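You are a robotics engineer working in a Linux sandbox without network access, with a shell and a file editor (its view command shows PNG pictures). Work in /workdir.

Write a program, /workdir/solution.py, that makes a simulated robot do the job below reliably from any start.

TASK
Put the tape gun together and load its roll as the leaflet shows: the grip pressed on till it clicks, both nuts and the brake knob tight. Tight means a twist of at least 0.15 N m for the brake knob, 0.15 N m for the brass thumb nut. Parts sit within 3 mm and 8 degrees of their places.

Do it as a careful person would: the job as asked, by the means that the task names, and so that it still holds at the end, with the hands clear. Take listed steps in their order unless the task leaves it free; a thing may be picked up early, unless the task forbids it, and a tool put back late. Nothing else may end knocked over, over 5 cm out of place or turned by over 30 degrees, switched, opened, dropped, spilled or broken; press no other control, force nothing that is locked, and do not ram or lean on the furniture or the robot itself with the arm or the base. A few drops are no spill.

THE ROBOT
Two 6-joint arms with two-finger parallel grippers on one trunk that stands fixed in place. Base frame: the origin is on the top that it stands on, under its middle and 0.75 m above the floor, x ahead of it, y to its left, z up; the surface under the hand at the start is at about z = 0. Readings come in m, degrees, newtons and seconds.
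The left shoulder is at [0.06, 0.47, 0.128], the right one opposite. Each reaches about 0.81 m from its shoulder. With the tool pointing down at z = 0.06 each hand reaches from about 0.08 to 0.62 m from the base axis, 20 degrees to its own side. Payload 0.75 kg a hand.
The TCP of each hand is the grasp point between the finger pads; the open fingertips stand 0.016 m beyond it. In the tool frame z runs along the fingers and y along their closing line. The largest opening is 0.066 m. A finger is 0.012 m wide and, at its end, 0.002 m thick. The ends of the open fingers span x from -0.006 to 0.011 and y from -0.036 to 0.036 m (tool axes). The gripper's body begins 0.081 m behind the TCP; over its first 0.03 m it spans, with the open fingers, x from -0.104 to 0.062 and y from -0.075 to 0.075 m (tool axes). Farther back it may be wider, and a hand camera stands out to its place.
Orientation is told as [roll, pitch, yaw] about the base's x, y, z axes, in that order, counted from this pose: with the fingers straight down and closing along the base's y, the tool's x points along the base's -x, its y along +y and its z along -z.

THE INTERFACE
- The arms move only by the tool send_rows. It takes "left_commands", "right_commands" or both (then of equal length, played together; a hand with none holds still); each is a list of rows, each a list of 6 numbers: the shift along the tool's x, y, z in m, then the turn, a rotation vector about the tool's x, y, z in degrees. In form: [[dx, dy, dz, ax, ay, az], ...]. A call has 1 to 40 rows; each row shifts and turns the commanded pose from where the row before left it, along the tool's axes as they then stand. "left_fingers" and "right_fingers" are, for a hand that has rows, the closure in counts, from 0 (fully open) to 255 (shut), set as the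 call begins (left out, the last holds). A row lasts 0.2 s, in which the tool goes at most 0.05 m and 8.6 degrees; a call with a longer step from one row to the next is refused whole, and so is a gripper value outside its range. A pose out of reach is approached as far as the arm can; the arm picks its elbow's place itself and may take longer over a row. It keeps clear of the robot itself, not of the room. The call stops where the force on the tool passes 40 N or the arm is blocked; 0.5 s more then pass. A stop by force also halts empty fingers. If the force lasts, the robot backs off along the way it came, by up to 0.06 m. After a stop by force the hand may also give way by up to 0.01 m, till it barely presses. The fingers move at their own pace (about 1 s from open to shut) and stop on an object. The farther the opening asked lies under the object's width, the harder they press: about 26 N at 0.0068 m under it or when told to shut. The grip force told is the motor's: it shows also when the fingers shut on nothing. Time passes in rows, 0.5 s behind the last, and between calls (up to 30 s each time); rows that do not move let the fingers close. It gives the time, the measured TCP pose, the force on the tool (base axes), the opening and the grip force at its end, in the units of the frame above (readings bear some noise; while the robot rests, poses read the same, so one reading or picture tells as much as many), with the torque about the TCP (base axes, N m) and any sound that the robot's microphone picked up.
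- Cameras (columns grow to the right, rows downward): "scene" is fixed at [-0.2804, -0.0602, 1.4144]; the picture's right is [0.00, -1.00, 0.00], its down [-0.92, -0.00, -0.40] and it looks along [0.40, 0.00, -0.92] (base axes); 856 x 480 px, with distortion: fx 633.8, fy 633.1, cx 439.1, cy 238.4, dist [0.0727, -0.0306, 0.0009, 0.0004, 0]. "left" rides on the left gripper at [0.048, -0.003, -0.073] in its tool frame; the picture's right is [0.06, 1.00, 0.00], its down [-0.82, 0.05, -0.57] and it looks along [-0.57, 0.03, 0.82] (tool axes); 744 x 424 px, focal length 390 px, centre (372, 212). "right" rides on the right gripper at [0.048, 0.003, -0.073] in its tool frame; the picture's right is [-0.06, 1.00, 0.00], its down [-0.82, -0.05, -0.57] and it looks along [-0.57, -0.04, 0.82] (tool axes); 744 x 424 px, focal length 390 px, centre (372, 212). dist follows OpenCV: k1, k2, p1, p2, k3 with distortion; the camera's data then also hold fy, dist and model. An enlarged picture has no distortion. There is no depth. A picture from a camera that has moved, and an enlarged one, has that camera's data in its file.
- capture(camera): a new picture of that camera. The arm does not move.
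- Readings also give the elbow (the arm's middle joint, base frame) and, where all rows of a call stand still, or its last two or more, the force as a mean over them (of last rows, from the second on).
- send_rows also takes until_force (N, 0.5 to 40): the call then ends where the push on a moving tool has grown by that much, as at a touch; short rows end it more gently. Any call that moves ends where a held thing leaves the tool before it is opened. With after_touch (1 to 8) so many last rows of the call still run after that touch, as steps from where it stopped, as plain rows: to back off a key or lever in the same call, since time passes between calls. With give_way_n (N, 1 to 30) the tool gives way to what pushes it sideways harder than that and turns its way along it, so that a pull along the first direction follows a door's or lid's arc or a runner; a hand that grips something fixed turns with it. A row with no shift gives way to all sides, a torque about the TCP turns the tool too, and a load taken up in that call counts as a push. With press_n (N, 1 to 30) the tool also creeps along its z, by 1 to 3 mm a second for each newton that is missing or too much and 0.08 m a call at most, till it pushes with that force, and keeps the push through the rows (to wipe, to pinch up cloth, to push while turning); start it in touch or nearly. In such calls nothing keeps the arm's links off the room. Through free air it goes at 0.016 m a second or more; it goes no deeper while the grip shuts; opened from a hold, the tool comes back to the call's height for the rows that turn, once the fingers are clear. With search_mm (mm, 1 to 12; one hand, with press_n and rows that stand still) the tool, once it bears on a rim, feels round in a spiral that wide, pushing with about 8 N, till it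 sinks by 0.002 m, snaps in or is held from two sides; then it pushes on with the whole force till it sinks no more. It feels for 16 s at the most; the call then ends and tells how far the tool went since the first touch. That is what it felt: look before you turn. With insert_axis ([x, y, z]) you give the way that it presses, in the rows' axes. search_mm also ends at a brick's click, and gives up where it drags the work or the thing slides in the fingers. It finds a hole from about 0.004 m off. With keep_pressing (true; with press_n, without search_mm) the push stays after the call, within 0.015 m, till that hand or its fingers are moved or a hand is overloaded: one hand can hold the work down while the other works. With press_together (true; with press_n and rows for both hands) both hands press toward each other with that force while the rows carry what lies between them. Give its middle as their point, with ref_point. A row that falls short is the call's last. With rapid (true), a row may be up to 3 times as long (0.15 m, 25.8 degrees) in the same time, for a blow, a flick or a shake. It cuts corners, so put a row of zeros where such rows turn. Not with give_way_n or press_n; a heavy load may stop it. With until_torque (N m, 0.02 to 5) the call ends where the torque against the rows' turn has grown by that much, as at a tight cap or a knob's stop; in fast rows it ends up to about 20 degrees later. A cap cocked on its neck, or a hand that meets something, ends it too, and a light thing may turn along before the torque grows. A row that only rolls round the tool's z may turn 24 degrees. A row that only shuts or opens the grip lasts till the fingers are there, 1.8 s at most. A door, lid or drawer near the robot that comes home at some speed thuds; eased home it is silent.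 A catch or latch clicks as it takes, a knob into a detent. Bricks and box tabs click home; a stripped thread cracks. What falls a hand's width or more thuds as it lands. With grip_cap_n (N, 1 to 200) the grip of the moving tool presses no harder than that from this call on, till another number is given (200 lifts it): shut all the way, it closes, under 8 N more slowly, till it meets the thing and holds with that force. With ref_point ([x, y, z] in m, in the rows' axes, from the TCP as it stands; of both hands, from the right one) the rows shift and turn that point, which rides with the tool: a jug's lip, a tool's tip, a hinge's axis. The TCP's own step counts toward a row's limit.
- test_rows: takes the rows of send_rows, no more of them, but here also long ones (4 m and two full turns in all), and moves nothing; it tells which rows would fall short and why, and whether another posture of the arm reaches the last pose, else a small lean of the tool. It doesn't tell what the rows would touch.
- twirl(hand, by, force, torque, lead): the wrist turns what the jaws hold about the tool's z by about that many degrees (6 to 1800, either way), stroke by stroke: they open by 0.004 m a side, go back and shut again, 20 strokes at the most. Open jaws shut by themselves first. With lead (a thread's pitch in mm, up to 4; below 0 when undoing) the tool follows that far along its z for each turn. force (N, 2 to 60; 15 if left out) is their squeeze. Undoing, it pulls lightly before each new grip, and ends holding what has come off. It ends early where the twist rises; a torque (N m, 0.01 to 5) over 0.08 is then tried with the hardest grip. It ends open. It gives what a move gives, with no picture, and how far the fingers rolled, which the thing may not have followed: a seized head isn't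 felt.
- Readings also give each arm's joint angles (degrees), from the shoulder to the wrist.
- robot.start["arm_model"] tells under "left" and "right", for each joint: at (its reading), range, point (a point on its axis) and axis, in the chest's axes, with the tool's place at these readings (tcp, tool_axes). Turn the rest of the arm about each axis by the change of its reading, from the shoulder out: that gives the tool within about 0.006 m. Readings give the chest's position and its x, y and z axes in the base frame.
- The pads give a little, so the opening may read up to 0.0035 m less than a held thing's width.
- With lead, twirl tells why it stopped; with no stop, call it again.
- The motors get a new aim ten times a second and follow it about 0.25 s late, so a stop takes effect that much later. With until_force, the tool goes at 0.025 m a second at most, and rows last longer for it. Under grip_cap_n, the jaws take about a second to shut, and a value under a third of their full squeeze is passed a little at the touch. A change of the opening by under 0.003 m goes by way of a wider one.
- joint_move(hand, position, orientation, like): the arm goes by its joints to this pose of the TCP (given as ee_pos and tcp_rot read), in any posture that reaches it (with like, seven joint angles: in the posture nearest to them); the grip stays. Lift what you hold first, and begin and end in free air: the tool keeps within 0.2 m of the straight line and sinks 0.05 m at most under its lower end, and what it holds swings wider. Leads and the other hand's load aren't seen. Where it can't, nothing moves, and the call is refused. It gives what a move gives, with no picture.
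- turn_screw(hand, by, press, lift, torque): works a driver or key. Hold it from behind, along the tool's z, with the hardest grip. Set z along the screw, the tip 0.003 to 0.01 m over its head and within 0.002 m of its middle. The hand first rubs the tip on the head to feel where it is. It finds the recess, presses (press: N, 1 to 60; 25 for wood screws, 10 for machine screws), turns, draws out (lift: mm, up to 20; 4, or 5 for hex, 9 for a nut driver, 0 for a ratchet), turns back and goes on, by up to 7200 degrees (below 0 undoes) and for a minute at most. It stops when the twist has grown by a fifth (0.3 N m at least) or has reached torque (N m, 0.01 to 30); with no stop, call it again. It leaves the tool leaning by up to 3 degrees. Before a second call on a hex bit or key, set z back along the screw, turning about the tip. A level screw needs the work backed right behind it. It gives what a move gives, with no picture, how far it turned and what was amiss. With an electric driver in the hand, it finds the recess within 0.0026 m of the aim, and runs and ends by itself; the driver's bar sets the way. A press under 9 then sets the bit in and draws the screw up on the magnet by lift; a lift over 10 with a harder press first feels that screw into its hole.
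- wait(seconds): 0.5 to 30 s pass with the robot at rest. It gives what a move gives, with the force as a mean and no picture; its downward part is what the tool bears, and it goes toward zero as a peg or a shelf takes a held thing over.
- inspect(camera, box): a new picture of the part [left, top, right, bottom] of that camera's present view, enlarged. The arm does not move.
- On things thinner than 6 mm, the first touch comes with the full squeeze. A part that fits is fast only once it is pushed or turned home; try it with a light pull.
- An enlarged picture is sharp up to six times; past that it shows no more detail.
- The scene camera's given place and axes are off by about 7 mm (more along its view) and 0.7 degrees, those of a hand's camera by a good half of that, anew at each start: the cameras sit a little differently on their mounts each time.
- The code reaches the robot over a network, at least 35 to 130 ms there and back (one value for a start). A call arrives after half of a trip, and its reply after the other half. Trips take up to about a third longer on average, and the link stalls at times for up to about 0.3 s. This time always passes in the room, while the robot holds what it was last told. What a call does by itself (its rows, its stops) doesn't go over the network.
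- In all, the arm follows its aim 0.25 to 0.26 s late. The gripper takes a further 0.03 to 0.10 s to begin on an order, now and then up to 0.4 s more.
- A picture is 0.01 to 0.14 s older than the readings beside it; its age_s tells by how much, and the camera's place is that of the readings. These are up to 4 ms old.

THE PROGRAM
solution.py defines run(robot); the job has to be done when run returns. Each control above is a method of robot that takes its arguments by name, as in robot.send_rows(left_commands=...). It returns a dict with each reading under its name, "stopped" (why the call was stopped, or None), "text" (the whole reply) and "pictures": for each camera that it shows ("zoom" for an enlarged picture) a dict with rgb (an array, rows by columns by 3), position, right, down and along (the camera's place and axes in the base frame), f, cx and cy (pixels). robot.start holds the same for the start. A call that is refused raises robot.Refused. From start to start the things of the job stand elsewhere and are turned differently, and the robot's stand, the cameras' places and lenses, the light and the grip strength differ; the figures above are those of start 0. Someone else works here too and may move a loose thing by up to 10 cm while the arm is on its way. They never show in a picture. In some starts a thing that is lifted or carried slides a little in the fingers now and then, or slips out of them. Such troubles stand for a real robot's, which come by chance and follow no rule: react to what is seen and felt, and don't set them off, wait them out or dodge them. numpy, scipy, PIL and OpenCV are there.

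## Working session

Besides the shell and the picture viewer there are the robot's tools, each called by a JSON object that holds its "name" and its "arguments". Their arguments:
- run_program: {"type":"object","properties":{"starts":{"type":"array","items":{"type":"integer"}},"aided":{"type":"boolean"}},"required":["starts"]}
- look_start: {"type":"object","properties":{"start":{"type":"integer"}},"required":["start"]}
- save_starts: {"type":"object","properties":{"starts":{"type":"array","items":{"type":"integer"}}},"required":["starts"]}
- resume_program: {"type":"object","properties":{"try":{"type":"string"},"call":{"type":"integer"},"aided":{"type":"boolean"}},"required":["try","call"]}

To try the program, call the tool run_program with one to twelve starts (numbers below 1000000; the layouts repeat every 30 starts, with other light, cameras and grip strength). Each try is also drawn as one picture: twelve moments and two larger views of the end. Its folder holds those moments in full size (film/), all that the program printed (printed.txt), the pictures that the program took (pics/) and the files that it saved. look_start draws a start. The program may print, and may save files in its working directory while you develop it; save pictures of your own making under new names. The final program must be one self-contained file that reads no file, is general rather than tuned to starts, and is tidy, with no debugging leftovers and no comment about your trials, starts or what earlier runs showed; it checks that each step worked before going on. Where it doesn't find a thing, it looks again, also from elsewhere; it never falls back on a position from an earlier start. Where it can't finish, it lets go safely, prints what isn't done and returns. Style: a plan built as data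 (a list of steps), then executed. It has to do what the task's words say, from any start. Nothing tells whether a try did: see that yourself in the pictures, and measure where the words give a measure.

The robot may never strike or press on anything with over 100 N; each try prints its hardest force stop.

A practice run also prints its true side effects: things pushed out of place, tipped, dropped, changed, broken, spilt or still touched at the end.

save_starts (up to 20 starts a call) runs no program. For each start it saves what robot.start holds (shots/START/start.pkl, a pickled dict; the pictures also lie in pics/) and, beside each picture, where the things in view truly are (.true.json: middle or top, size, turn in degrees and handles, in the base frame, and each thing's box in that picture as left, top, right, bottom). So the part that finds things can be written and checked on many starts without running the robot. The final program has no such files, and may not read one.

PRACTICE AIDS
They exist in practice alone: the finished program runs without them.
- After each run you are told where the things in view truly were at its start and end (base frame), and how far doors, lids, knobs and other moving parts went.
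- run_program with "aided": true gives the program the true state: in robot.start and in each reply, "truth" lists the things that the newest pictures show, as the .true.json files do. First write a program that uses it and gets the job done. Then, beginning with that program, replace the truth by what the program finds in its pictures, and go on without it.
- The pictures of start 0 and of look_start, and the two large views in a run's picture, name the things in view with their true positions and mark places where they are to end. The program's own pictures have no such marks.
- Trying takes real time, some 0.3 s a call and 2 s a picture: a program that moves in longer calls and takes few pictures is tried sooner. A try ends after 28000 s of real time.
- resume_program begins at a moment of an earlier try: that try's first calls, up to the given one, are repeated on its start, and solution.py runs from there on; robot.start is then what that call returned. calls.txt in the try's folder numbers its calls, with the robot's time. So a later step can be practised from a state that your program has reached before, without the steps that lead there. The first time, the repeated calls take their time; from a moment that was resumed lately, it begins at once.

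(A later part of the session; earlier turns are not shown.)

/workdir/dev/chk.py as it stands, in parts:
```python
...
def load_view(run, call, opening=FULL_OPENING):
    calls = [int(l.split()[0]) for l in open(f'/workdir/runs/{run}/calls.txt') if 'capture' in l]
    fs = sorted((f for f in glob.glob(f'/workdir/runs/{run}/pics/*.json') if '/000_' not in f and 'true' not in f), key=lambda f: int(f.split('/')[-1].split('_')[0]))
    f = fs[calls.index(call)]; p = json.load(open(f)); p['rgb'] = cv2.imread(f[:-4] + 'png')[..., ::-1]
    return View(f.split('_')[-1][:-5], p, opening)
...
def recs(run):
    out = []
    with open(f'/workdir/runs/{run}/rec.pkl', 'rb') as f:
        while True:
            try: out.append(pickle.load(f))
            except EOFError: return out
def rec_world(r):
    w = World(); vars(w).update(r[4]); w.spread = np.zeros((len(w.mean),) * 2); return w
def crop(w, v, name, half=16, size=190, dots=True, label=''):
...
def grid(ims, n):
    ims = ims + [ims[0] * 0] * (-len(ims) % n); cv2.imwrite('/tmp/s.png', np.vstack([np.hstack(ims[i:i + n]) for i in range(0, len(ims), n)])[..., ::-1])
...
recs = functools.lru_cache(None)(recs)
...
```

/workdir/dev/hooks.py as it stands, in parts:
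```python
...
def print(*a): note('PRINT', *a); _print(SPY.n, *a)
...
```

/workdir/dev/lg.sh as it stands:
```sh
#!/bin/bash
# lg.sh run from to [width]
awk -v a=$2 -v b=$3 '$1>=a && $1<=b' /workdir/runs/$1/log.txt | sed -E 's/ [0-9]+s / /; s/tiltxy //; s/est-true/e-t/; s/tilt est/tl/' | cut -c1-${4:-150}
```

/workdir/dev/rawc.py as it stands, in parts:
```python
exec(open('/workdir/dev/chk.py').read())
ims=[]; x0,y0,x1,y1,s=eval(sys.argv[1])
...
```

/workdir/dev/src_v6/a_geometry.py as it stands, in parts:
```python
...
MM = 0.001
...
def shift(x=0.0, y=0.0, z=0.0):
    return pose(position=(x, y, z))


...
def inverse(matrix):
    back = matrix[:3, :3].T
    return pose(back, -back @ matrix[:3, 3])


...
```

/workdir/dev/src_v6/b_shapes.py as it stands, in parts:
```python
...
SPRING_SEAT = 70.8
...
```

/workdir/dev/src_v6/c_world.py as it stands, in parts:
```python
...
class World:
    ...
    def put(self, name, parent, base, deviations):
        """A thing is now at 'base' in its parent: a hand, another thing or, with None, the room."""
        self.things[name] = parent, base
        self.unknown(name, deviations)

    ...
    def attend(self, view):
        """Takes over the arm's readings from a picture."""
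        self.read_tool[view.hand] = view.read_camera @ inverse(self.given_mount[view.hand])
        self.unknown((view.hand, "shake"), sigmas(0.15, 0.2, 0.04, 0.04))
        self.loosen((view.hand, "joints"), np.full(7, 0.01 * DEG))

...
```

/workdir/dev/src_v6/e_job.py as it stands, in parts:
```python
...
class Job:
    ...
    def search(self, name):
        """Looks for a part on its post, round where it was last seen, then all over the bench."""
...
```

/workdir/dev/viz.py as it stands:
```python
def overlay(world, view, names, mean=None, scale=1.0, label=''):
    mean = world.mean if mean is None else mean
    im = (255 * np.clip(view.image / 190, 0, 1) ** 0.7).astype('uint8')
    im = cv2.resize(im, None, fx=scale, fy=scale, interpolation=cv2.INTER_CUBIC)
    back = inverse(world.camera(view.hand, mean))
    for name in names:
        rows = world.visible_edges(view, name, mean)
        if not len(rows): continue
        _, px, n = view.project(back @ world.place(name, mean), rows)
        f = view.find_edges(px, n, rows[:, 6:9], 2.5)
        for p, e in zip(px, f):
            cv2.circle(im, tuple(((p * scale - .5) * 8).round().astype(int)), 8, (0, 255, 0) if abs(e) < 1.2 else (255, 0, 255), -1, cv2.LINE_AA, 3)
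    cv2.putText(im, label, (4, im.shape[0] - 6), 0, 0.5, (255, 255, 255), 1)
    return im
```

```bash
cd /workdir && dev/lg.sh 032_start85 900 1015 200 | cut -c1-170 | grep -v "discover.*False" | head -70; cat dev/chk.py
```

```text
903 sink miss [0.4 -0.9 -0.7] turn [-0.1 0. 0.1] push 0.6 aside [1.1 -0.] w 32.9 F [0. -2. 11.7]
905 fingers 42.9 -> 42.5 0.1
906 lift 34 z 52.7 push -24.3
907 fingers 66.0 -> 65.9 0.1
908 travel right [220. -360. 240.] yaw -0 floor 53 miss [1.7 -0.5 7.8]
909 travel left [169.7 -29.1 71.6] yaw 1 floor 102 miss [-2.5 -0.9 4.]
910 discover left knob True 1.00/72 [170. -32.9 0.9] e-t [-3. -2.9 0.9] tl 0.2 true 0 yaw -87.0
911 approach miss [-0.4 -0.7 -0.4] turn [-0.1 -0.1 -0.] push -3.6 aside [-2.9 -1.6] w 65.9 F [0.6 -1.7 1.2]
912 track left fits 2 ~knob 0.08/5, left 0.85/68
912 knob in None [170. -32.9 0.9] [0.2 -0.] yaw -87.8 e-t [15. -67.9 0.9] tl 0.2 true 0 yaw -88.0
912 PRINT start the brake knob: the knob is not where it was
914 fingers 77.9 -> 65.9 0.0
916 lift 40 z 82.5 push -26.9
917 fingers 66.0 -> 65.9 0.1
919 lift 17 z 99.7 push -26.9
921 travel left [220. 360. 240.] yaw -0 floor 103 miss [-1.9 2.1 3.1]
923 travel right [246. 8.9 173.7] yaw 0 floor 102 miss [-1.3 2. 7.3]
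924 track right fits 2 frame 1.00/51, grip 1.00/77, press roller 0.95/26, wiper 1.00/53, side bar 0.83/67, first nut 0.92/66, second nut 0.94/68, roll 0.98/57, disc 0.97/
924 frame in None [350.7 69. -0.] [0. -0.] yaw -89.6 e-t [-1. -6. -0.] tl 0.0 true 0 yaw -89.0
924 disc in frame [0.3 0.2 61.3] [-0.2 -0.3] yaw 75.0 e-t [-1.1 -6.4 0.3] tl 0.3 true 0 yaw -91.0
925 travel right [136. -31.3 187.2] yaw -0 floor 103 miss [-3.3 -1.1 20.]
926 discover right knob True 0.97/29 [152.7 31.4 5.5] e-t [-2.3 -3.6 5.5] tl 0.0 true 0 yaw -88.0
927 travel right [220. -360. 240.] yaw -0 floor 52 miss [-1.5 -1.2 2.3]
928 travel left [155.6 90.2 125.8] yaw -95 floor 102 miss [0. -4.6 4.5]
929 discover left knob True 0.97/66 [153.1 31.5 -1.1] e-t [-1.9 -3.5 -1.1] tl 0.2 true 0 yaw -88.0
930 travel left [220. 360. 240.] yaw -0 floor 102 miss [1.9 1.8 5.6]
931 travel right [166. -68.4 187.2] yaw -0 floor 51 miss [-2.6 2.8 4.8]
932 discover right knob True 1.00/39 [153.3 31.3 3.9] e-t [-1.7 -3.7 3.9] tl 0.0 true 0 yaw -88.0
933 travel right [220. -360. 240.] yaw -0 floor 51 miss [-1.1 -3.3 2.7]
934 travel left [156.2 90.1 126.] yaw -95 floor 102 miss [0.2 -5.7 5.6]
935 discover left knob True 0.97/66 [153.2 31.2 -1.] e-t [-1.8 -3.8 -1.] tl 0.2 true 0 yaw -88.0
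936 travel left [160.9 64.4 186.3] yaw -0 floor 102 miss [1.4 -1.1 4.9]
937 discover left knob True 0.94/68 [152.8 32.3 1.7] e-t [-2.2 -2.7 1.7] tl 0.0 true 0 yaw -88.0
938 travel left [155.8 91.1 125.2] yaw -95 floor 101 miss [-0.3 -0.7 11.5]
939 discover left knob True 0.99/67 [153.3 31.5 -1.] e-t [-1.7 -3.5 -1.] tl 0.2 true 0 yaw -88.0
940 travel left [220. 360. 240.] yaw -0 floor 102 miss [1.2 0.3 7.9]
941 travel right [306. -68.4 187.2] yaw -0 floor 102 miss [0.6 3.4 8.7]
943 travel right [166. -218.4 187.2] yaw -0 floor 101 miss [-2.7 -1.5 8.2]
945 travel right [220. -360. 240.] yaw -0 floor 51 miss [-3.3 -3.5 2.7]
946 travel left [300.9 64.4 186.3] yaw -0 floor 120 miss [0.1 -1.4 4.]
948 travel left [220. 360. 240.] yaw -0 floor 120 miss [-1.7 2.6 1.8]
949 travel right [6. -238.4 187.2] yaw -0 floor 51 miss [-1.7 6.6 3.6]
951 travel right [306. -218.4 187.2] yaw -0 floor 51 miss [2.3 0.8 5.7]
953 travel right [220. -360. 240.] yaw -0 floor 51 miss [-2. -2.6 4.7]
954 travel left [160.9 214.4 186.3] yaw -0 floor 51 miss [2.4 -3.4 2.5]
956 travel left [0.9 234.4 186.3] yaw -0 floor 51 miss [0.7 0.1 4.6]
958 travel left [300.9 214.4 186.3] yaw -0 floor 51 miss [3.7 -1.1 2.9]
960 travel left [220. 360. 240.] yaw -0 floor 50 miss [-0.3 1.9 2.1]
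961 travel right [166. -358.4 187.2] yaw -0 floor 51 miss [-0.5 -2. -1.3]
963 travel right [306. -358.4 187.2] yaw -0 floor 50 miss [3.6 -0. 4.4]
965 travel right [220. -360. 240.] yaw -0 floor 50 miss [-0.4 -0.4 1.9]
966 travel left [160.9 354.4 186.3] yaw -0 floor 51 miss [0.1 0.4 -1.2]
968 travel left [300.9 354.4 186.3] yaw -0 floor 50 miss [5. -0.9 3.7]
970 travel left [220. 360. 240.] yaw -0 floor 50 miss [-0.8 -0.1 3.1]
971 travel right [153.4 -13.4 137.9] yaw -50 floor 51 miss [1.6 5.2 6.9]
972 discover right knob True 0.92/65 [153. 32.5 3.1] e-t [-2. -2.5 3.1] tl 0.0 true 0 yaw -88.0
973 travel right [220. -360. 240.] yaw -0 floor 51 miss [-0. -1.7 3.6]
974 travel left [156. 91.3 125.8] yaw -95 floor 102 miss [1.2 -3.7 5.1]
975 discover left knob True 0.98/66 [153.3 31.3 -1.2] e-t [-1.7 -3.7 -1.2] tl 0.2 true 0 yaw -88.0
976 travel left [220. 360. 240.] yaw -0 floor 102 miss [0.8 0.4 6.4]
977 travel right [183.4 -50.5 137.9] yaw -50 floor 51 miss [0.7 5.7 4.9]
979 travel right [220. -360. 240.] yaw -0 floor 51 miss [-2. -0.4 5.]
980 travel left [177.4 90.9 137.1] yaw -50 floor 102 miss [0.3 -4.9 5.5]
981 discover left knob True 0.96/55 [153. 32.3 1.] e-t [-2. -2.7 1.] tl 0.1 true 0 yaw -88.0
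982 travel left [156. 91.1 124.8] yaw -95 floor 101 miss [-0.8 -1.2 12.1]
983 discover left knob True 0.99/67 [152.9 31.3 -1.] e-t [-2.1 -3.7 -1.] tl 0.2 true 0 yaw -88.0
984 travel left [220. 360. 240.] yaw -0 floor 102 miss [1.7 -0.2 7.]
985 travel right [323.4 -50.5 137.9] yaw -50 floor 102 miss [0.2 3.4 5.]
987 travel right [183.4 -200.5 137.9] yaw -50 floor 101 miss [-1.6 0.7 7.2]
989 travel right [220. -360. 240.] yaw -0 floor 51 miss [1.4 -1.2 8.1]
"""offline helpers: replay a picture of a run against the state saved before a step"""
exec(open('/workdir/dev/core.py').read())
def load_world(run, k):
    w = World(); vars(w).update(pickle.load(open(f'/workdir/runs/{run}/state_{k}.pkl', 'rb'))[0]); return w
def load_view(run, call, opening=FULL_OPENING):
    calls = [int(l.split()[0]) for l in open(f'/workdir/runs/{run}/calls.txt') if 'capture' in l]
    fs = sorted((f for f in glob.glob(f'/workdir/runs/{run}/pics/*.json') if '/000_' not in f and 'true' not in f), key=lambda f: int(f.split('/')[-1].split('_')[0]))
    f = fs[calls.index(call)]; p = json.load(open(f)); p['rgb'] = cv2.imread(f[:-4] + 'png')[..., ::-1]
    return View(f.split('_')[-1][:-5], p, opening)
def bright(v): return (255 * np.clip(v.image / 190, 0, 1) ** 0.7).astype('uint8')
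def recs(run):
    out = []
    with open(f'/workdir/runs/{run}/rec.pkl', 'rb') as f:
        while True:
            try: out.append(pickle.load(f))
            except EOFError: return out
def rec_world(r):
    w = World(); vars(w).update(r[4]); w.spread = np.zeros((len(w.mean),) * 2); return w
def crop(w, v, name, half=16, size=190, dots=True, label=''):
    rel = inverse(w.camera(v.hand)) @ w.place(name); c = moved(rel, np.array([[0, 0, shape_of(name).height / 2]]))[0]
    p = v.pixels(c); k = size / 2 / (half * MM * v.focus / c[2])
    im = cv2.warpAffine(bright(v), np.array([[k, 0, size / 2 - k * (p[0] - .5)], [0, k, size / 2 - k * (p[1] - .5)]]), (size, size), flags=cv2.INTER_CUBIC)
    rows = w.visible_edges(v, name, w.mean)
    if dots and len(rows):
        _, px, n = v.project(rel, rows); f = v.find_edges(px, n, rows[:, 6:9], 2.5)
        for q, e in zip(px, f): cv2.circle(im, tuple((((q - p) * k + size / 2) * 8).round().astype(int)), 8, (0, 255, 0) if abs(e) < 1.2 else (255, 0, 255), -1, cv2.LINE_AA, 3)
    cv2.putText(im, label, (2, size - 4), 0, 0.4, (255, 255, 255), 1); return im
def grid(ims, n):
    ims = ims + [ims[0] * 0] * (-len(ims) % n); cv2.imwrite('/tmp/s.png', np.vstack([np.hstack(ims[i:i + n]) for i in range(0, len(ims), n)])[..., ::-1])
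import functools
recs = functools.lru_cache(None)(recs)
@functools.lru_cache(None)
def states(run): return sorted(((lambda s: (s[3], s[0]))(pickle.load(open(f, 'rb'))) for f in glob.glob(f'/workdir/runs/{run}/state_*.pkl')), key=lambda s: s[0])
def world_at(run, call):
    """the world as it was just before this picture, with approximate spread"""
    r = [r for r in recs(run) if r[0] < call][-1]; w = rec_world(copy.deepcopy(r)); s = [s for n, s in states(run) if n <= call][-1]
    n = len(s['mean']); w.spread = np.eye(len(w.mean)) * 1e-7; w.spread[:n, :n] = s['spread']; return w
def pick_cases(kind, runs):
    out = []
    for run in runs:
        L = open(f'/workdir/runs/{run}/log.txt').read().split('\n')
        for a, b in zip(L, L[1:]):
            m = re.match(r'(\d+) \d+s +discover (\w+) (.*?) (True|False)', b); t = re.search(r'travel \w+ \[(.*?)\]', a)
            if m and t and kind_of(m[3]) == kind:
                g = np.array(t[1].split(), float) * MM
                if g[2] < 0.15: out.append((run, int(m[1]), m[3], shift(g[0], g[1], g[2] - above_tips(m[3]) - 0.04 - (3.5 if kind == 'nut' and run < '029' else hold_of(m[3]).tips) * MM - TIP_Z), m[4]))
    return out
RUNS = [f'020_start{s}' for s in range(30, 42)]
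```

```bash
cd /workdir && cat dev/rawc.py; grep -h "LOWERED spring" runs/03[12]*/log.txt | awk '{print $NF}' | tr '\n' ' '; cat > /tmp/a.py <<'E'
exec(open('/workdir/dev/chk.py').read())
ims=[]
for call in (914,936,938,940,942,949,952,958):
    run='032_start79'
    rs=[r for r in recs(run) if r[0]<=call]; r=rs[-1]; w=rec_world(r); v=load_view(run,call,r[2]); w.attend(v) if False else None
    w.read_tool[v.hand] = v.read_camera @ inverse(w.given_mount[v.hand])
    w.put('spring','frame',shift(z=SPRING_SEAT*MM),np.zeros(6))
    ims.append(crop(w,v,'spring',half=28,size=330,dots=False,label=str(call)))
    print(call,[ (t['name'],np.round(t['centre'],4).tolist(),t.get('tilt')) for t in r[5] if 'spring' in t['name']])
grid(ims,4)
E
python3 /tmp/a.py
```

```text
exec(open('/workdir/dev/chk.py').read())
ims=[]; x0,y0,x1,y1,s=eval(sys.argv[1])
for a in sys.argv[2:]:
    if ':' in a: run,a=a.split(':')
    im=cv2.resize(bright(load_view(run,int(a)))[y0:y1,x0:x1],None,fx=s,fy=s,interpolation=cv2.INTER_CUBIC); cv2.putText(im,f'{run[-2:]}:{a}',(5,im.shape[0]-6),0,0.5,(255,255,255),1); ims.append(im)
grid(ims,int(1560/((x1-x0)*s)))
0.5 -0.2 0.2 0.3 0.2 -0.5 -0.2 0.5 0.4 0.0 11.6 -1.5 11.8 -0.3 13.0 0.1 0.5 -0.3 0.1 0.1 -0.9 0.7 914 [('brake spring', [0.328, 0.066, 0.113], 1)]
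936 [('brake spring', [0.329, 0.066, 0.089], 0)]
938 [('brake spring', [0.329, 0.066, 0.089], 0)]
940 [('brake spring', [0.329, 0.066, 0.089], 0)]
942 [('brake spring', [0.329, 0.066, 0.089], 0)]
949 [('brake spring', [0.329, 0.066, 0.089], 0)]
952 [('brake spring', [0.329, 0.066, 0.089], 0)]
958 [('brake spring', [0.329, 0.066, 0.089], 0)]
```

View /tmp/s.png

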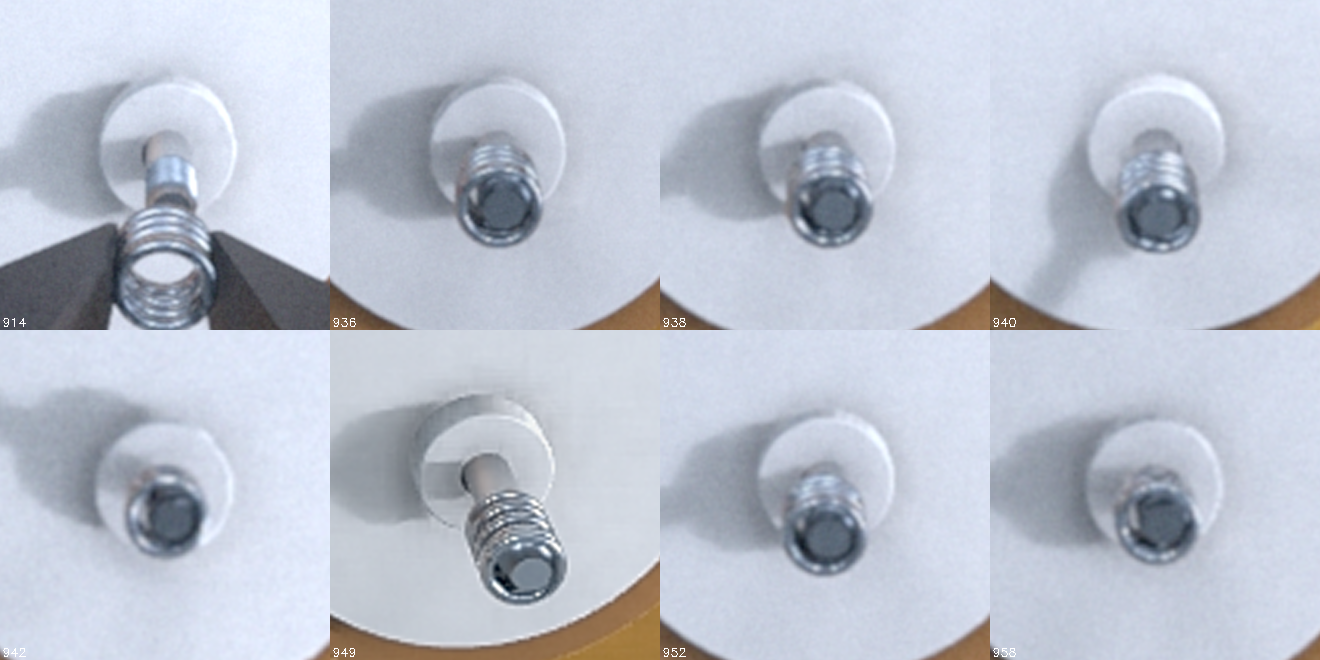

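```bash
cd /workdir && grep -H "LOWERED spring" runs/0[23]*/log.txt | awk '$NF>3{print}'; grep -H "LOWERED" runs/0[23]*/log.txt | grep -v "nut\|knob\|spring" | awk '$NF>2.5{print}'
```

```text
runs/020_start40/log.txt:961 1598s LOWERED spring height 15.9
runs/032_start67/log.txt:894 1331s LOWERED spring height 11.6
runs/032_start75/log.txt:952 1480s LOWERED spring height 11.8
runs/032_start79/log.txt:931 1381s LOWERED spring height 13.0
runs/020_start31/log.txt:753 1246s LOWERED washer height 3.0
runs/020_start32/log.txt:1121 1714s LOWERED washer height 3.9
runs/020_start35/log.txt:167 259s LOWERED press roller height 52.1
runs/020_start37/log.txt:252 399s LOWERED wiper height 52.0
runs/020_start38/log.txt:249 389s LOWERED wiper height 53.4
runs/028_start54/log.txt:759 1209s LOWERED washer height 2.6
runs/031_start69/log.txt:875 1366s LOWERED washer height 3.5
runs/031_start74/log.txt:900 1366s LOWERED disc height 23.8
runs/032_start79/log.txt:860 1289s LOWERED disc height 22.6
runs/032_start84/log.txt:854 1253s LOWERED disc height 23.0
```

```bash
cd /workdir && ls runs/032_start79 | head -40; sed -n 925,932p runs/032_start79/calls.txt | cut -c1-400; dev/lg.sh 032_start79 848 864 170 | grep -v " in \|track"; dev/lg.sh 032_start67 880 900 170 | grep -v " in \|track"; dev/lg.sh 032_start84 845 858 170 | grep -v " in \|track"
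```

```text
calls.txt
film
film.png
log.txt
ov
pics
printed.txt
rec.pkl
solution.py
state_0.pkl
state_1.pkl
state_10.pkl
state_11.pkl
state_12.pkl
state_13.pkl
state_14.pkl
state_15.pkl
state_16.pkl
state_17.pkl
state_2.pkl
state_3.pkl
state_4.pkl
state_5.pkl
state_6.pkl
state_7.pkl
state_8.pkl
state_9.pkl
925 1371.0 s send_rows
926 1371.9 s send_rows
927 1372.9 s send_rows
928 1374.0 s send_rows
929 1376.4 s send_rows
930 1378.7 s send_rows
931 1381.1 s send_rows
932 1382.0 s send_rows
856 sink miss [0.4 -0.8 -26.3] turn [-0.4 -0.2 -0.] push -7.7 aside [1.1 -1.1] w 21.6 F [-3.2 3.7 -1.9]
857 sink miss [-0.6 0.8 -22.6] turn [0. 0. -0.] push -1.4 aside [0.3 -0.1] w 21.6 F [-0.7 2.5 10.6]
858 sink miss [-0.7 0.8 -22.5] turn [0.5 0.2 -0.] push -1.5 aside [-0.2 0.6] w 21.2 F [0.3 0. 10.5]
859 sink miss [-0.5 0.7 -22.6] turn [0.4 0.2 -0.] push -1.4 aside [-0.6 1.2] w 21.2 F [-1.3 0.8 7.9]
860 sink miss [-0.4 0.7 -22.6] turn [0.2 0.5 -0.1] push -1.4 aside [-0.9 1.7] w 21.2 F [0.7 -1.1 8.2]
860 LOWERED disc height 22.6
862 fingers 31.2 -> 31.3 0.1
863 lift 26 z 133.4 push -17.3
864 fingers 66.0 -> 65.9 0.1
882 settle miss [0.2 0.3 -1.6] turn [0.4 0.3 0.2] push -11.7 aside [1.6 -1.3] w 12.2 F [-0.3 -0.7 -0.1]
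890 sink miss [-0.3 -0.2 -19.1] turn [0.3 0.4 0.] push -0.4 aside [-0.7 -0.8] w 12.2 F [0.5 -0.7 1.6]
891 sink miss [-0.6 0.2 -11.6] turn [0.1 0. -0.1] push 2.1 aside [-1.2 -0.5] w 12.2 F [0.1 1.1 10.4]
892 sink miss [-0.6 0.3 -11.6] turn [0.2 0. -0.2] push 0.0 aside [-1.6 -0.3] w 12.2 F [2.2 -1.2 10.4]
893 sink miss [-0.4 0.1 -11.6] turn [0.3 0.1 -0.2] push 0.0 aside [-1.9 -0.2] w 12.2 F [1.2 -0.1 7.3]
894 sink miss [-0.3 -0.1 -11.6] turn [0.2 0.1 -0.3] push 0.0 aside [-2. -0.3] w 12.2 F [1.1 -0.2 6.6]
894 LOWERED spring height 11.6
896 fingers 22.2 -> 22.3 0.1
897 lift 29 z 126.2 push -24.1
898 fingers 66.0 -> 65.8 0.0
899 STEP 18 start the brake knob
900 travel left [220. 360. 240.] yaw -0 floor 121 miss [-1.7 2.3 2.5]
845 settle miss [-0.2 -0.3 -1.] turn [0.2 -0.1 0.2] push -1.9 aside [1.6 0.1] w 22.2 F [0.9 -1. 2.2]
850 sink miss [-0. 0.3 -29.1] turn [-0.2 0.2 0.3] push 0.0 aside [1.2 -0.7] w 22.2 F [0. -1. 1.3]
851 sink miss [-0.4 0.5 -22.9] turn [-0. 0.3 0.3] push 3.8 aside [0.8 -0.3] w 22.2 F [0.1 0.8 14.8]
852 sink miss [-0.5 0.5 -22.9] turn [-0. 0.3 0.3] push 0.0 aside [0.4 0.1] w 22.2 F [1.4 -0.9 9.1]
853 sink miss [-0.4 0.5 -22.9] turn [0. 0.3 0.2] push 0.0 aside [0. 0.5] w 22.2 F [2.8 -3.1 12.]
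854 sink miss [-0.3 0.4 -23.] turn [0.2 0.4 0.3] push 0.1 aside [-0.2 0.8] w 22.2 F [1. -2.1 7.2]
854 LOWERED disc height 23.0
856 fingers 32.2 -> 32.2 0.1
857 lift 26 z 134.9 push -17.2
858 fingers 66.0 -> 66.0 0.0
```

```bash
cd /workdir && cat > /tmp/b.py <<'E'
import glob,re
# every sink that stopped early (bearing), by part
for f in sorted(glob.glob('/workdir/runs/03[12]_*/log.txt')):
    L=open(f).read().split('\n'); step=''
    for i,l in enumerate(L):
        if 'STEP' in l: step=l.split('STEP')[1]
        if 'LOWERED' in l and not re.search('nut|knob|grip',l):
            j=i-1; s=[]
            while ' sink ' in L[j]: s.append(re.search(r'miss \[(.*?)\]',L[j])[1].split()[2]); j-=1
            if len(s)>2: print(f.split('/')[3], l.split('LOWERED')[1], s[::-1])
E
python3 /tmp/b.py; grep -H "PRINT" runs/032_*/log.txt | grep -v "nowhere\|done" | cut -c1-150
```

```text
031_start66  washer height 2.1 ['-87.', '-78.4', '-2.1']
031_start66  hub height -0.2 ['-82.4', '-74.7', '0.2']
031_start66  disc height 0.9 ['-27.8', '-22.4', '-0.9']
031_start66  spring height 0.5 ['-18.8', '-12.4', '-12.2', '-0.5']
031_start67  hub height -0.1 ['-82.3', '-74.9', '0.1']
031_start68  hub height -0.1 ['-78.9', '-74.8', '-74.9', '-74.8', '0.1']
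031_start68  disc height 0.5 ['-28.5', '-22.7', '-0.5']
031_start68  spring height -0.2 ['-19.', '-13.5', '-13.3', '0.2']
031_start69  washer height 3.5 ['-85.7', '-3.4', '-3.5', '-3.5', '-3.5']
031_start70  disc height 2.5 ['-28.7', '-24.5', '-24.5', '-24.5', '-2.5']
031_start70  spring height 0.3 ['-19.4', '-12.8', '-12.9', '-12.9', '-0.3']
031_start71  disc height 0.5 ['-29.4', '-22.5', '-0.5']
031_start71  spring height 0.2 ['-19.7', '-12.5', '-0.2']
031_start73  washer height 0.6 ['-86.1', '-78.3', '-78.2', '-77.8', '-0.6']
031_start73  disc height 1.1 ['-29.7', '-23.5', '-23.5', '-1.1']
031_start73  spring height -0.5 ['-20.', '-11.8', '0.5']
031_start74  washer height 2.0 ['-86.9', '-78.2', '-2.']
031_start74  disc height 23.8 ['-29.1', '-23.6', '-23.8', '-23.7', '-23.8']
031_start74  spring height -0.2 ['-18.9', '-12.', '0.2']
031_start75  washer height 2.1 ['-86.5', '-2.7', '-2.1']
031_start75  disc height 0.8 ['-28.6', '-23.', '-23.', '-0.8']
031_start76  washer height 1.5 ['-86.9', '-77.3', '-1.5']
031_start76  hub height 0.4 ['-82.6', '-75.', '-0.4']
031_start76  disc height 1.2 ['-29.7', '-23.2', '-1.2']
031_start76  spring height 0.4 ['-18.6', '-12.7', '-12.7', '-12.6', '-0.4']
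031_start77  washer height 2.4 ['-85.6', '-77.9', '-2.4']
031_start77  hub height -0.5 ['-81.3', '-74.6', '0.5']
031_start77  disc height 0.6 ['-29.8', '-22.6', '-0.6']
031_start77  spring height 0.0 ['-18.9', '-11.3', '-0.']
032_start67  washer height 1.7 ['-85.5', '-77.7', '-1.7']
032_start67  hub height 0.2 ['-82.9', '-75.3', '-0.2']
032_start67  spring height 11.6 ['-19.1', '-11.6', '-11.6', '-11.6', '-11.6']
032_start72  hub height -0.1 ['-83.', '-74.8', '0.1']
032_start72  spring height -1.5 ['-19.1', '-11.1', '-11.', '-11.', '1.5']
032_start75  washer height 2.5 ['-84.2', '-78.1', '-78.2', '-3.7', '-2.5']
032_start75  disc height 0.5 ['-28.3', '-22.7', '-0.5']
032_start75  spring height 11.8 ['-18.9', '-11.8', '-11.8', '-11.7', '-11.8']
032_start78  hub height 0.6 ['-82.', '-75.6', '-75.5', '-0.6']
032_start78  disc height 0.5 ['-29.3', '-22.6', '-22.7', '-0.5']
032_start78  spring height -0.3 ['-19.6', '-11.1', '0.3']
032_start79  hub height -0.5 ['-81.3', '-74.4', '-74.2', '0.5']
032_start79  disc height 22.6 ['-26.3', '-22.6', '-22.5', '-22.6', '-22.6']
032_start79  spring height 13.0 ['-18.3', '-12.9', '-13.', '-13.', '-13.']
032_start80  washer height 2.5 ['-86.1', '-77.6', '-2.5', '-2.5', '-2.5']
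032_start80  hub height 0.2 ['-83.2', '-75.1', '-0.2']
032_start80  disc height 0.6 ['-28.2', '-22.6', '-0.6']
032_start81  hub height 0.3 ['-82.8', '-75.4', '-75.1', '-0.3']
032_start81  disc height 0.0 ['-28.4', '-22.4', '-0.']
032_start82  washer height 1.2 ['-86.8', '-77.6', '-1.2']
032_start82  disc height 0.3 ['-28.5', '-22.5', '-0.3']
032_start83  washer height 2.5 ['-85.', '-78.8', '-78.9', '-2.5']
032_start83  spring height 0.1 ['-19.', '-12.2', '-12.2', '-0.1']
032_start84  washer height 1.6 ['-86.5', '-77.7', '-1.6']
032_start84  hub height -0.5 ['-82.1', '-74.4', '-74.4', '0.5']
032_start84  disc height 23.0 ['-29.1', '-22.9', '-22.9', '-22.9', '-23.']
032_start85  hub height 0.3 ['-82.3', '-74.6', '-0.3']
032_start85  spring height -0.9 ['-20.', '-11.6', '0.9']
032_start86  hub height 0.5 ['-82.5', '-75.3', '-75.2', '-75.3', '-0.5']
032_start86  disc height 0.4 ['-29.1', '-22.6', '-0.4']
032_start86  spring height 0.7 ['-19.2', '-13.1', '-13.1', '-0.7']
runs/032_start79/log.txt:942 1396s PRINT put the brake spring on: the spring does not show on the frame
runs/032_start79/log.txt:1634 2825s PRINT GAVE UP at 17 put the brake spring on
runs/032_start80/log.txt:786 1222s PRINT load the roll: the left arm was stopped: stopped in row 8 (left hand): the held thing left the tool; the comm
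runs/032_start82/log.txt:815 1239s PRINT load the roll: the left arm was stopped: stopped in row 1 (left hand): the held thing left the tool; the comm
runs/032_start83/log.txt:313 471s PRINT put the side bar on: the right arm was stopped: stopped in row 2 (right hand): the held thing left the tool; t
runs/032_start83/log.txt:512 791s PRINT start the second nut: the second nut is not where it was
runs/032_start83/log.txt:780 1253s PRINT put the hub on: the left arm was stopped: stopped in row 2 (left hand): the held thing left the tool; the com
runs/032_start84/log.txt:378 533s PRINT start the first nut: the first nut is not where it was
runs/032_start85/log.txt:912 1413s PRINT start the brake knob: the knob is not where it was
runs/032_start85/log.txt:1607 3703s PRINT GAVE UP at 18 start the brake knob
```

```bash
cd /workdir && dev/lg.sh 032_start84 372 386 190 | grep -v "travel"; echo; dev/lg.sh 032_start83 505 520 190 | grep -v travel; echo; for s in 78 81 82; do echo == $s; grep -E "roll |SNUG|HOLD| ! " runs/032_start$s/log.txt | awk '/SNUG/{print; exit} {print}' | cut -c1-150 | tail -22 | awk 'NR<=9 || NR>20'; done
```

```text
372 fingers 34.3 -> 34.3 0.0
373 lift 26 z 99.4 push -23.8
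374 fingers 66.0 -> 66.0 0.0
375 track left fits 2 frame 0.99/54, grip 1.00/91, press roller 0.99/31, wiper 0.93/53, side bar 0.98/86
375 frame in None [365.4 86.9 0.] [0. -0.] yaw -100.1 e-t [2.8 0.4 0.] tl 0.0 true 0 yaw -100.0
375 side bar in frame [40.6 -110.3 56.4] [0.2 -0.5] yaw -0.1 e-t [2.5 0.4 -0.6] tl 0.5 true 0 yaw -100.0
375 STEP 9 start the first nut
378 discover right first nut False [0.28/20] 
378 PRINT start the first nut: the first nut is not where it was
381 fingers 78.0 -> 66.0 0.0
382 lift 40 z 126.1 push -11.4
383 fingers 66.0 -> 66.0 0.1
386 track right fits 1 frame 0.98/132, grip 0.93/58, press roller 0.99/25, wiper 0.97/47, side bar 0.71/77
386 frame in None [366.1 87.6 0.] [0. -0.] yaw -100.0 e-t [3.5 1.2 0.] tl 0.0 true 0 yaw -100.0
386 side bar in frame [40.3 -110.3 56.9] [0.6 -0.7] yaw -0.1 e-t [3.1 1.3 -0.1] tl 0.9 true 0 yaw -100.0

505 lift 40 z 99.3 push -12.7
506 fingers 66.0 -> 65.5 0.1
507 track left fits 2 frame 1.00/59, grip 0.99/90, side bar 0.84/16, first nut 0.96/68
507 frame in None [343.5 75.4 -0.] [0. -0.] yaw -91.1 e-t [4.1 -1.7 -0.] tl 0.0 true 0 yaw -91.0
507 first nut in frame [75. -71.9 62.8] [-0.3 -0.4] yaw 11.0 e-t [4.2 -1.2 -0.2] tl 0.4 true 0 yaw -112.0
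507 STEP 11 start the second nut
512 discover right second nut False [0.00/0] 
512 PRINT start the second nut: the second nut is not where it was
515 fingers 77.5 -> 65.5 0.1
516 lift 40 z 117.8 push -14.3
517 fingers 66.0 -> 65.5 0.1
520 track right fits 1 frame 0.99/131, grip 1.00/67, ~guide roller 1.00/14, press roller 0.83/23, wiper 1.00/76, side bar 0.66/63, first nut 0.92/66
520 frame in None [345. 76. -0.] [0. -0.] yaw -91.2 e-t [5.6 -1. -0.] tl 0.0 true 0 yaw -91.0
520 first nut in frame [75.1 -71.8 62.7] [-0.2 -0.5] yaw 11.0 e-t [5.6 -0.6 -0.3] tl 0.5 true 0 yaw -112.0

== 78
461 656s roll -91 of -91 wrist -135 twist 0.02 F [-0.1 -1.1 1.6] w 37.0
465 665s roll 285 of 285 wrist 150 twist 0.01 F [-1.2 2. 2.6] w 22.2
468 670s roll -285 of -285 wrist -135 twist -0.02 F [-0.6 0.4 1.4] w 37.2
476 684s ! send_rows stopped in row 2 (left hand): the torque grew by the amount asked; the commanded pose is now the measured one []
477 685s roll 4 of 284 wrist -130 twist -0.19 F [-0.4 0.5 -9.4] w 21.7
479 688s HOLD miss [0.6 -2. -1.2] turn [-1.1 -0.3 1.5] push 24.7 aside [-7.5 -7.4] w 10.5 F [2.1 1.5 18.5]
482 691s roll 90 of 90 wrist -40 twist 0.03 F [1.3 -3.2 -0.9] w 36.7
491 708s roll 3 of 3 wrist -37 twist 0.04 F [-0.7 1.1 1.4] w 23.0
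492 709s roll 3 of 3 wrist -34 twist 0.06 F [-0.8 -0.1 0.] w 23.0
504 723s roll 3 of 3 wrist 2 twist 0.06 F [-1.4 1.6 -0.4] w 23.0
504 723s SNUG first nut net 0.03 friction 0.03
== 81
467 665s roll -285 of -285 wrist -135 twist 0.00 F [-0.8 3.4 -0.3] w 37.4
469 670s roll 285 of 285 wrist 150 twist 0.05 F [0.2 -0.5 -0.1] w 22.6
472 675s roll -285 of -285 wrist -135 twist -0.01 F [-1. 0.9 -0.2] w 36.6
481 692s ! send_rows stopped in row 4 (left hand): the torque grew by the amount asked; the commanded pose is now the measured one []
482 693s roll 25 of 285 wrist -110 twist 0.02 F [-0.6 1.2 -5.1] w 22.6
484 695s HOLD miss [-2.4 -0.8 -1.] turn [-1. -0.5 1.3] push 23.6 aside [-7.8 -6.5] w 10.7 F [-0.1 -1. 16.6]
487 699s roll 70 of 70 wrist -40 twist 0.02 F [0.6 -0.9 -1.4] w 37.4
496 715s roll 3 of 3 wrist -37 twist 0.02 F [-0.8 -0.4 0.2] w 22.9
497 716s roll 3 of 3 wrist -34 twist 0.03 F [-0.5 0.4 -0.4] w 22.9
509 730s roll 3 of 3 wrist 2 twist 0.00 F [0.4 0. 0.4] w 22.9
509 730s SNUG first nut net 0.02 friction 0.05
== 82
442 669s roll -285 of -285 wrist -135 twist -0.01 F [1.1 -1.6 -0.6] w 37.3
444 678s roll 285 of 285 wrist 150 twist 0.07 F [0.4 0.6 0.5] w 22.7
447 683s roll -285 of -285 wrist -135 twist 0.02 F [0.3 -0.3 0.1] w 36.7
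454 695s ! send_rows stopped in row 5 (left hand): the torque grew by the amount asked; the commanded pose is now the measured one []
455 696s roll 27 of 285 wrist -108 twist -0.07 F [1.2 -4. -4.9] w 22.4
457 699s HOLD miss [2.3 -0.5 -1.5] turn [-1.6 -0.6 0.2] push 24.7 aside [-7.2 -7.8] w 10.3 F [-0.1 -1.7 20.9]
460 702s roll 68 of 68 wrist -40 twist 0.00 F [2.4 -4. -1.] w 37.3
469 718s roll 3 of 3 wrist -37 twist 0.05 F [-2.5 4.5 0.7] w 22.4
470 719s roll 3 of 3 wrist -34 twist 0.00 F [-2.2 4.6 -0.8] w 22.4
482 733s roll 3 of 3 wrist 2 twist 0.03 F [-0.9 0.9 -0.5] w 22.4
482 733s SNUG first nut net 0.00 friction 0.05
```

```bash
cd /workdir && grep -E "discover.*nut" runs/032_start84/log.txt | cut -c1-140 | head -12; echo; grep -E "discover.*second nut" runs/032_start83/log.txt | cut -c1-140| head; cat dev/t_vant.py | head -30; cat dev/core.py
```

```text
17 40s discover right first nut True 1.00/70 [204.3 -225.9 6.2] est-true [2.3 0.1 -1.8] tilt est 0.0 true 0 yaw -91.0
17 40s discover right second nut True 0.93/64 [205. -175.3 4.9] est-true [2. 0.7 -3.1] tilt est 0.0 true 0 yaw -91.0
378 533s discover right first nut False [0.28/20] 
388 547s discover right first nut True 0.91/66 [244.1 -235. 9.] est-true [4.1 2. 1.] tilt est 0.1 true 0 yaw -91.0
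390 551s discover right first nut True 1.00/73 [244.4 -234.4 7.9] est-true [4.4 2.6 -0.1] tilt est 0.4 true 0 yaw -91.0
392 554s discover right first nut True 0.99/71 [243.9 -234.8 8.9] est-true [3.9 2.2 0.9] tilt est 0.2 true 0 yaw -91.0
394 558s discover right first nut True 0.98/70 [243.7 -235.4 8.7] est-true [3.7 1.6 0.7] tilt est 0.2 true 0 yaw -91.0
519 762s discover right second nut True 0.98/70 [203. -176.1 9.2] est-true [3. 1.9 1.2] tilt est 0.1 true 0 yaw -91.0
547 801s discover left second nut True 0.94/68 [169.5 -1.9 0.1] est-true [2.5 1.1 0.1] tilt est 0.0 true 0 yaw -84.0

17 42s discover right second nut True 0.97/70 [198.6 -181.3 0.] est-true [5.6 -2.3 -8.] tilt est 0.1 true 0 yaw -88.0
512 791s discover right second nut False [0.00/0] 
522 805s discover right second nut True 0.97/70 [199. -236.8 1.2] est-true [7. -2.8 -6.8] tilt est 0.0 true 0 yaw -89.0
524 823s discover right second nut True 1.00/73 [196.8 -233.4 9.4] est-true [4.8 0.6 1.4] tilt est 0.4 true 0 yaw -89.0
526 827s discover right second nut True 0.96/69 [195.8 -233.6 9.2] est-true [3.8 0.4 1.2] tilt est 0.2 true 0 yaw -89.0
528 831s discover right second nut True 0.99/72 [196.3 -234.3 9.6] est-true [4.3 -0.3 1.6] tilt est 0.1 true 0 yaw -89.0
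558 876s discover left second nut True 0.96/68 [169.9 -34.1 -0.1] est-true [5.9 -0.1 -0.1] tilt est 0.1 true 0 yaw -91.0
exec(open('/workdir/dev/chk.py').read())
for run in sorted(r for r in os.listdir('/workdir/runs') if r[:3] in sys.argv[1]):
    L = open(f'/workdir/runs/{run}/log.txt').read().split('\n'); R = recs(run); line = []
    for name in sys.argv[2].split(','):
        rs = [r for r in R if name in r[4]['things'] and r[4]['things'][name][0] in HANDS and r[4]['things'][name][0] == r[1]]
        if not rs: continue
        r = [r for r in rs if r[1] == rs[-1][1]][0]; hand = r[1]
        w = rec_world(copy.deepcopy(r)); v = load_view(run, r[0], r[2])
        class A: last_view = v; read = w.read_tool[hand]; tool = staticmethod(lambda: w.tool(hand))
        j = Job.__new__(Job); j.world = w; j.arms = {hand: A}; j.failed_grips = []
        ends = [w.place('frame') @ s for s in seats(name)]; drop = PARTS[name].drop()
        seat = seats(name)[j.best_end(hand, name, inverse(w.local(name)), ends, drop + 0.015)[1]]
        goal = j.carried(name, seat, drop + 0.03); out = []
        for tool in j.vantages(hand, goal)[:3]:
            w.read_tool[hand] = w.reading_for(hand, tool)
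            e = {n: w.visible_edges(v, n, w.mean)[:, 9].sum() for n in j.assembly()}; w.read_tool[hand] = A.read
            out.append('%d,%d:%d' % (*np.round((inverse(goal) @ tool)[:2, 3] / MM), sum(e.values())))
        line.append(name[:6] + ' ' + ' '.join(out))
    print(run[-2:], ' | '.join(line))
import glob, pickle, json, os, sys, time
for _f in sorted(glob.glob('/workdir/dev/src/*.py')) + ['/workdir/dev/viz.py']: exec(compile(open(_f).read(), _f, 'exec'))
sys.path.insert(0, '/workdir/dev')
from sheet import sheet
np.set_printoptions(precision=2, suppress=True, linewidth=200)
def read_pose(r, h): return pose(Rotation.from_euler('xyz', r[h + '_tcp_rot'], degrees=True).as_matrix(), r[h + '_ee_pos']) @ DOWN
TRUE = {'tape gun frame': ('frame', (-77, 54)), 'red grip shell': ('grip', (0, 0)), 'white guide roller': ('guide roller', (0, 0)), 'black press roller': ('press roller', (0, 0)), 'yellow tape wiper': ('wiper', (11, 0)), 'blue side bar': ('side bar', (5, -10)), 'brass thumb nut': ('nut', (0, 0)), 'green brake washer': ('washer', (0, 0)), 'orange roll hub': ('hub', (0, 0)), 'brown tape roll': ('roll', (0, 0)), 'white retaining disc': ('disc', (0, 0)), 'brake spring': ('spring', (0, 0)), 'brake knob': ('knob', (0, 0))}
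def truth_poses(truth):
    out = {}
    for t in truth:
        if t['name'] in TRUE:
            n, o = TRUE[t['name']]
            if n == 'nut': n = 'second nut' if 'first nut' in out else 'first nut'
            out[n] = upright((*t['centre'][:2], t['foot_top_z'][0]), t['yaw'] * DEG) @ shift(o[0] * MM, o[1] * MM)
    return out
```

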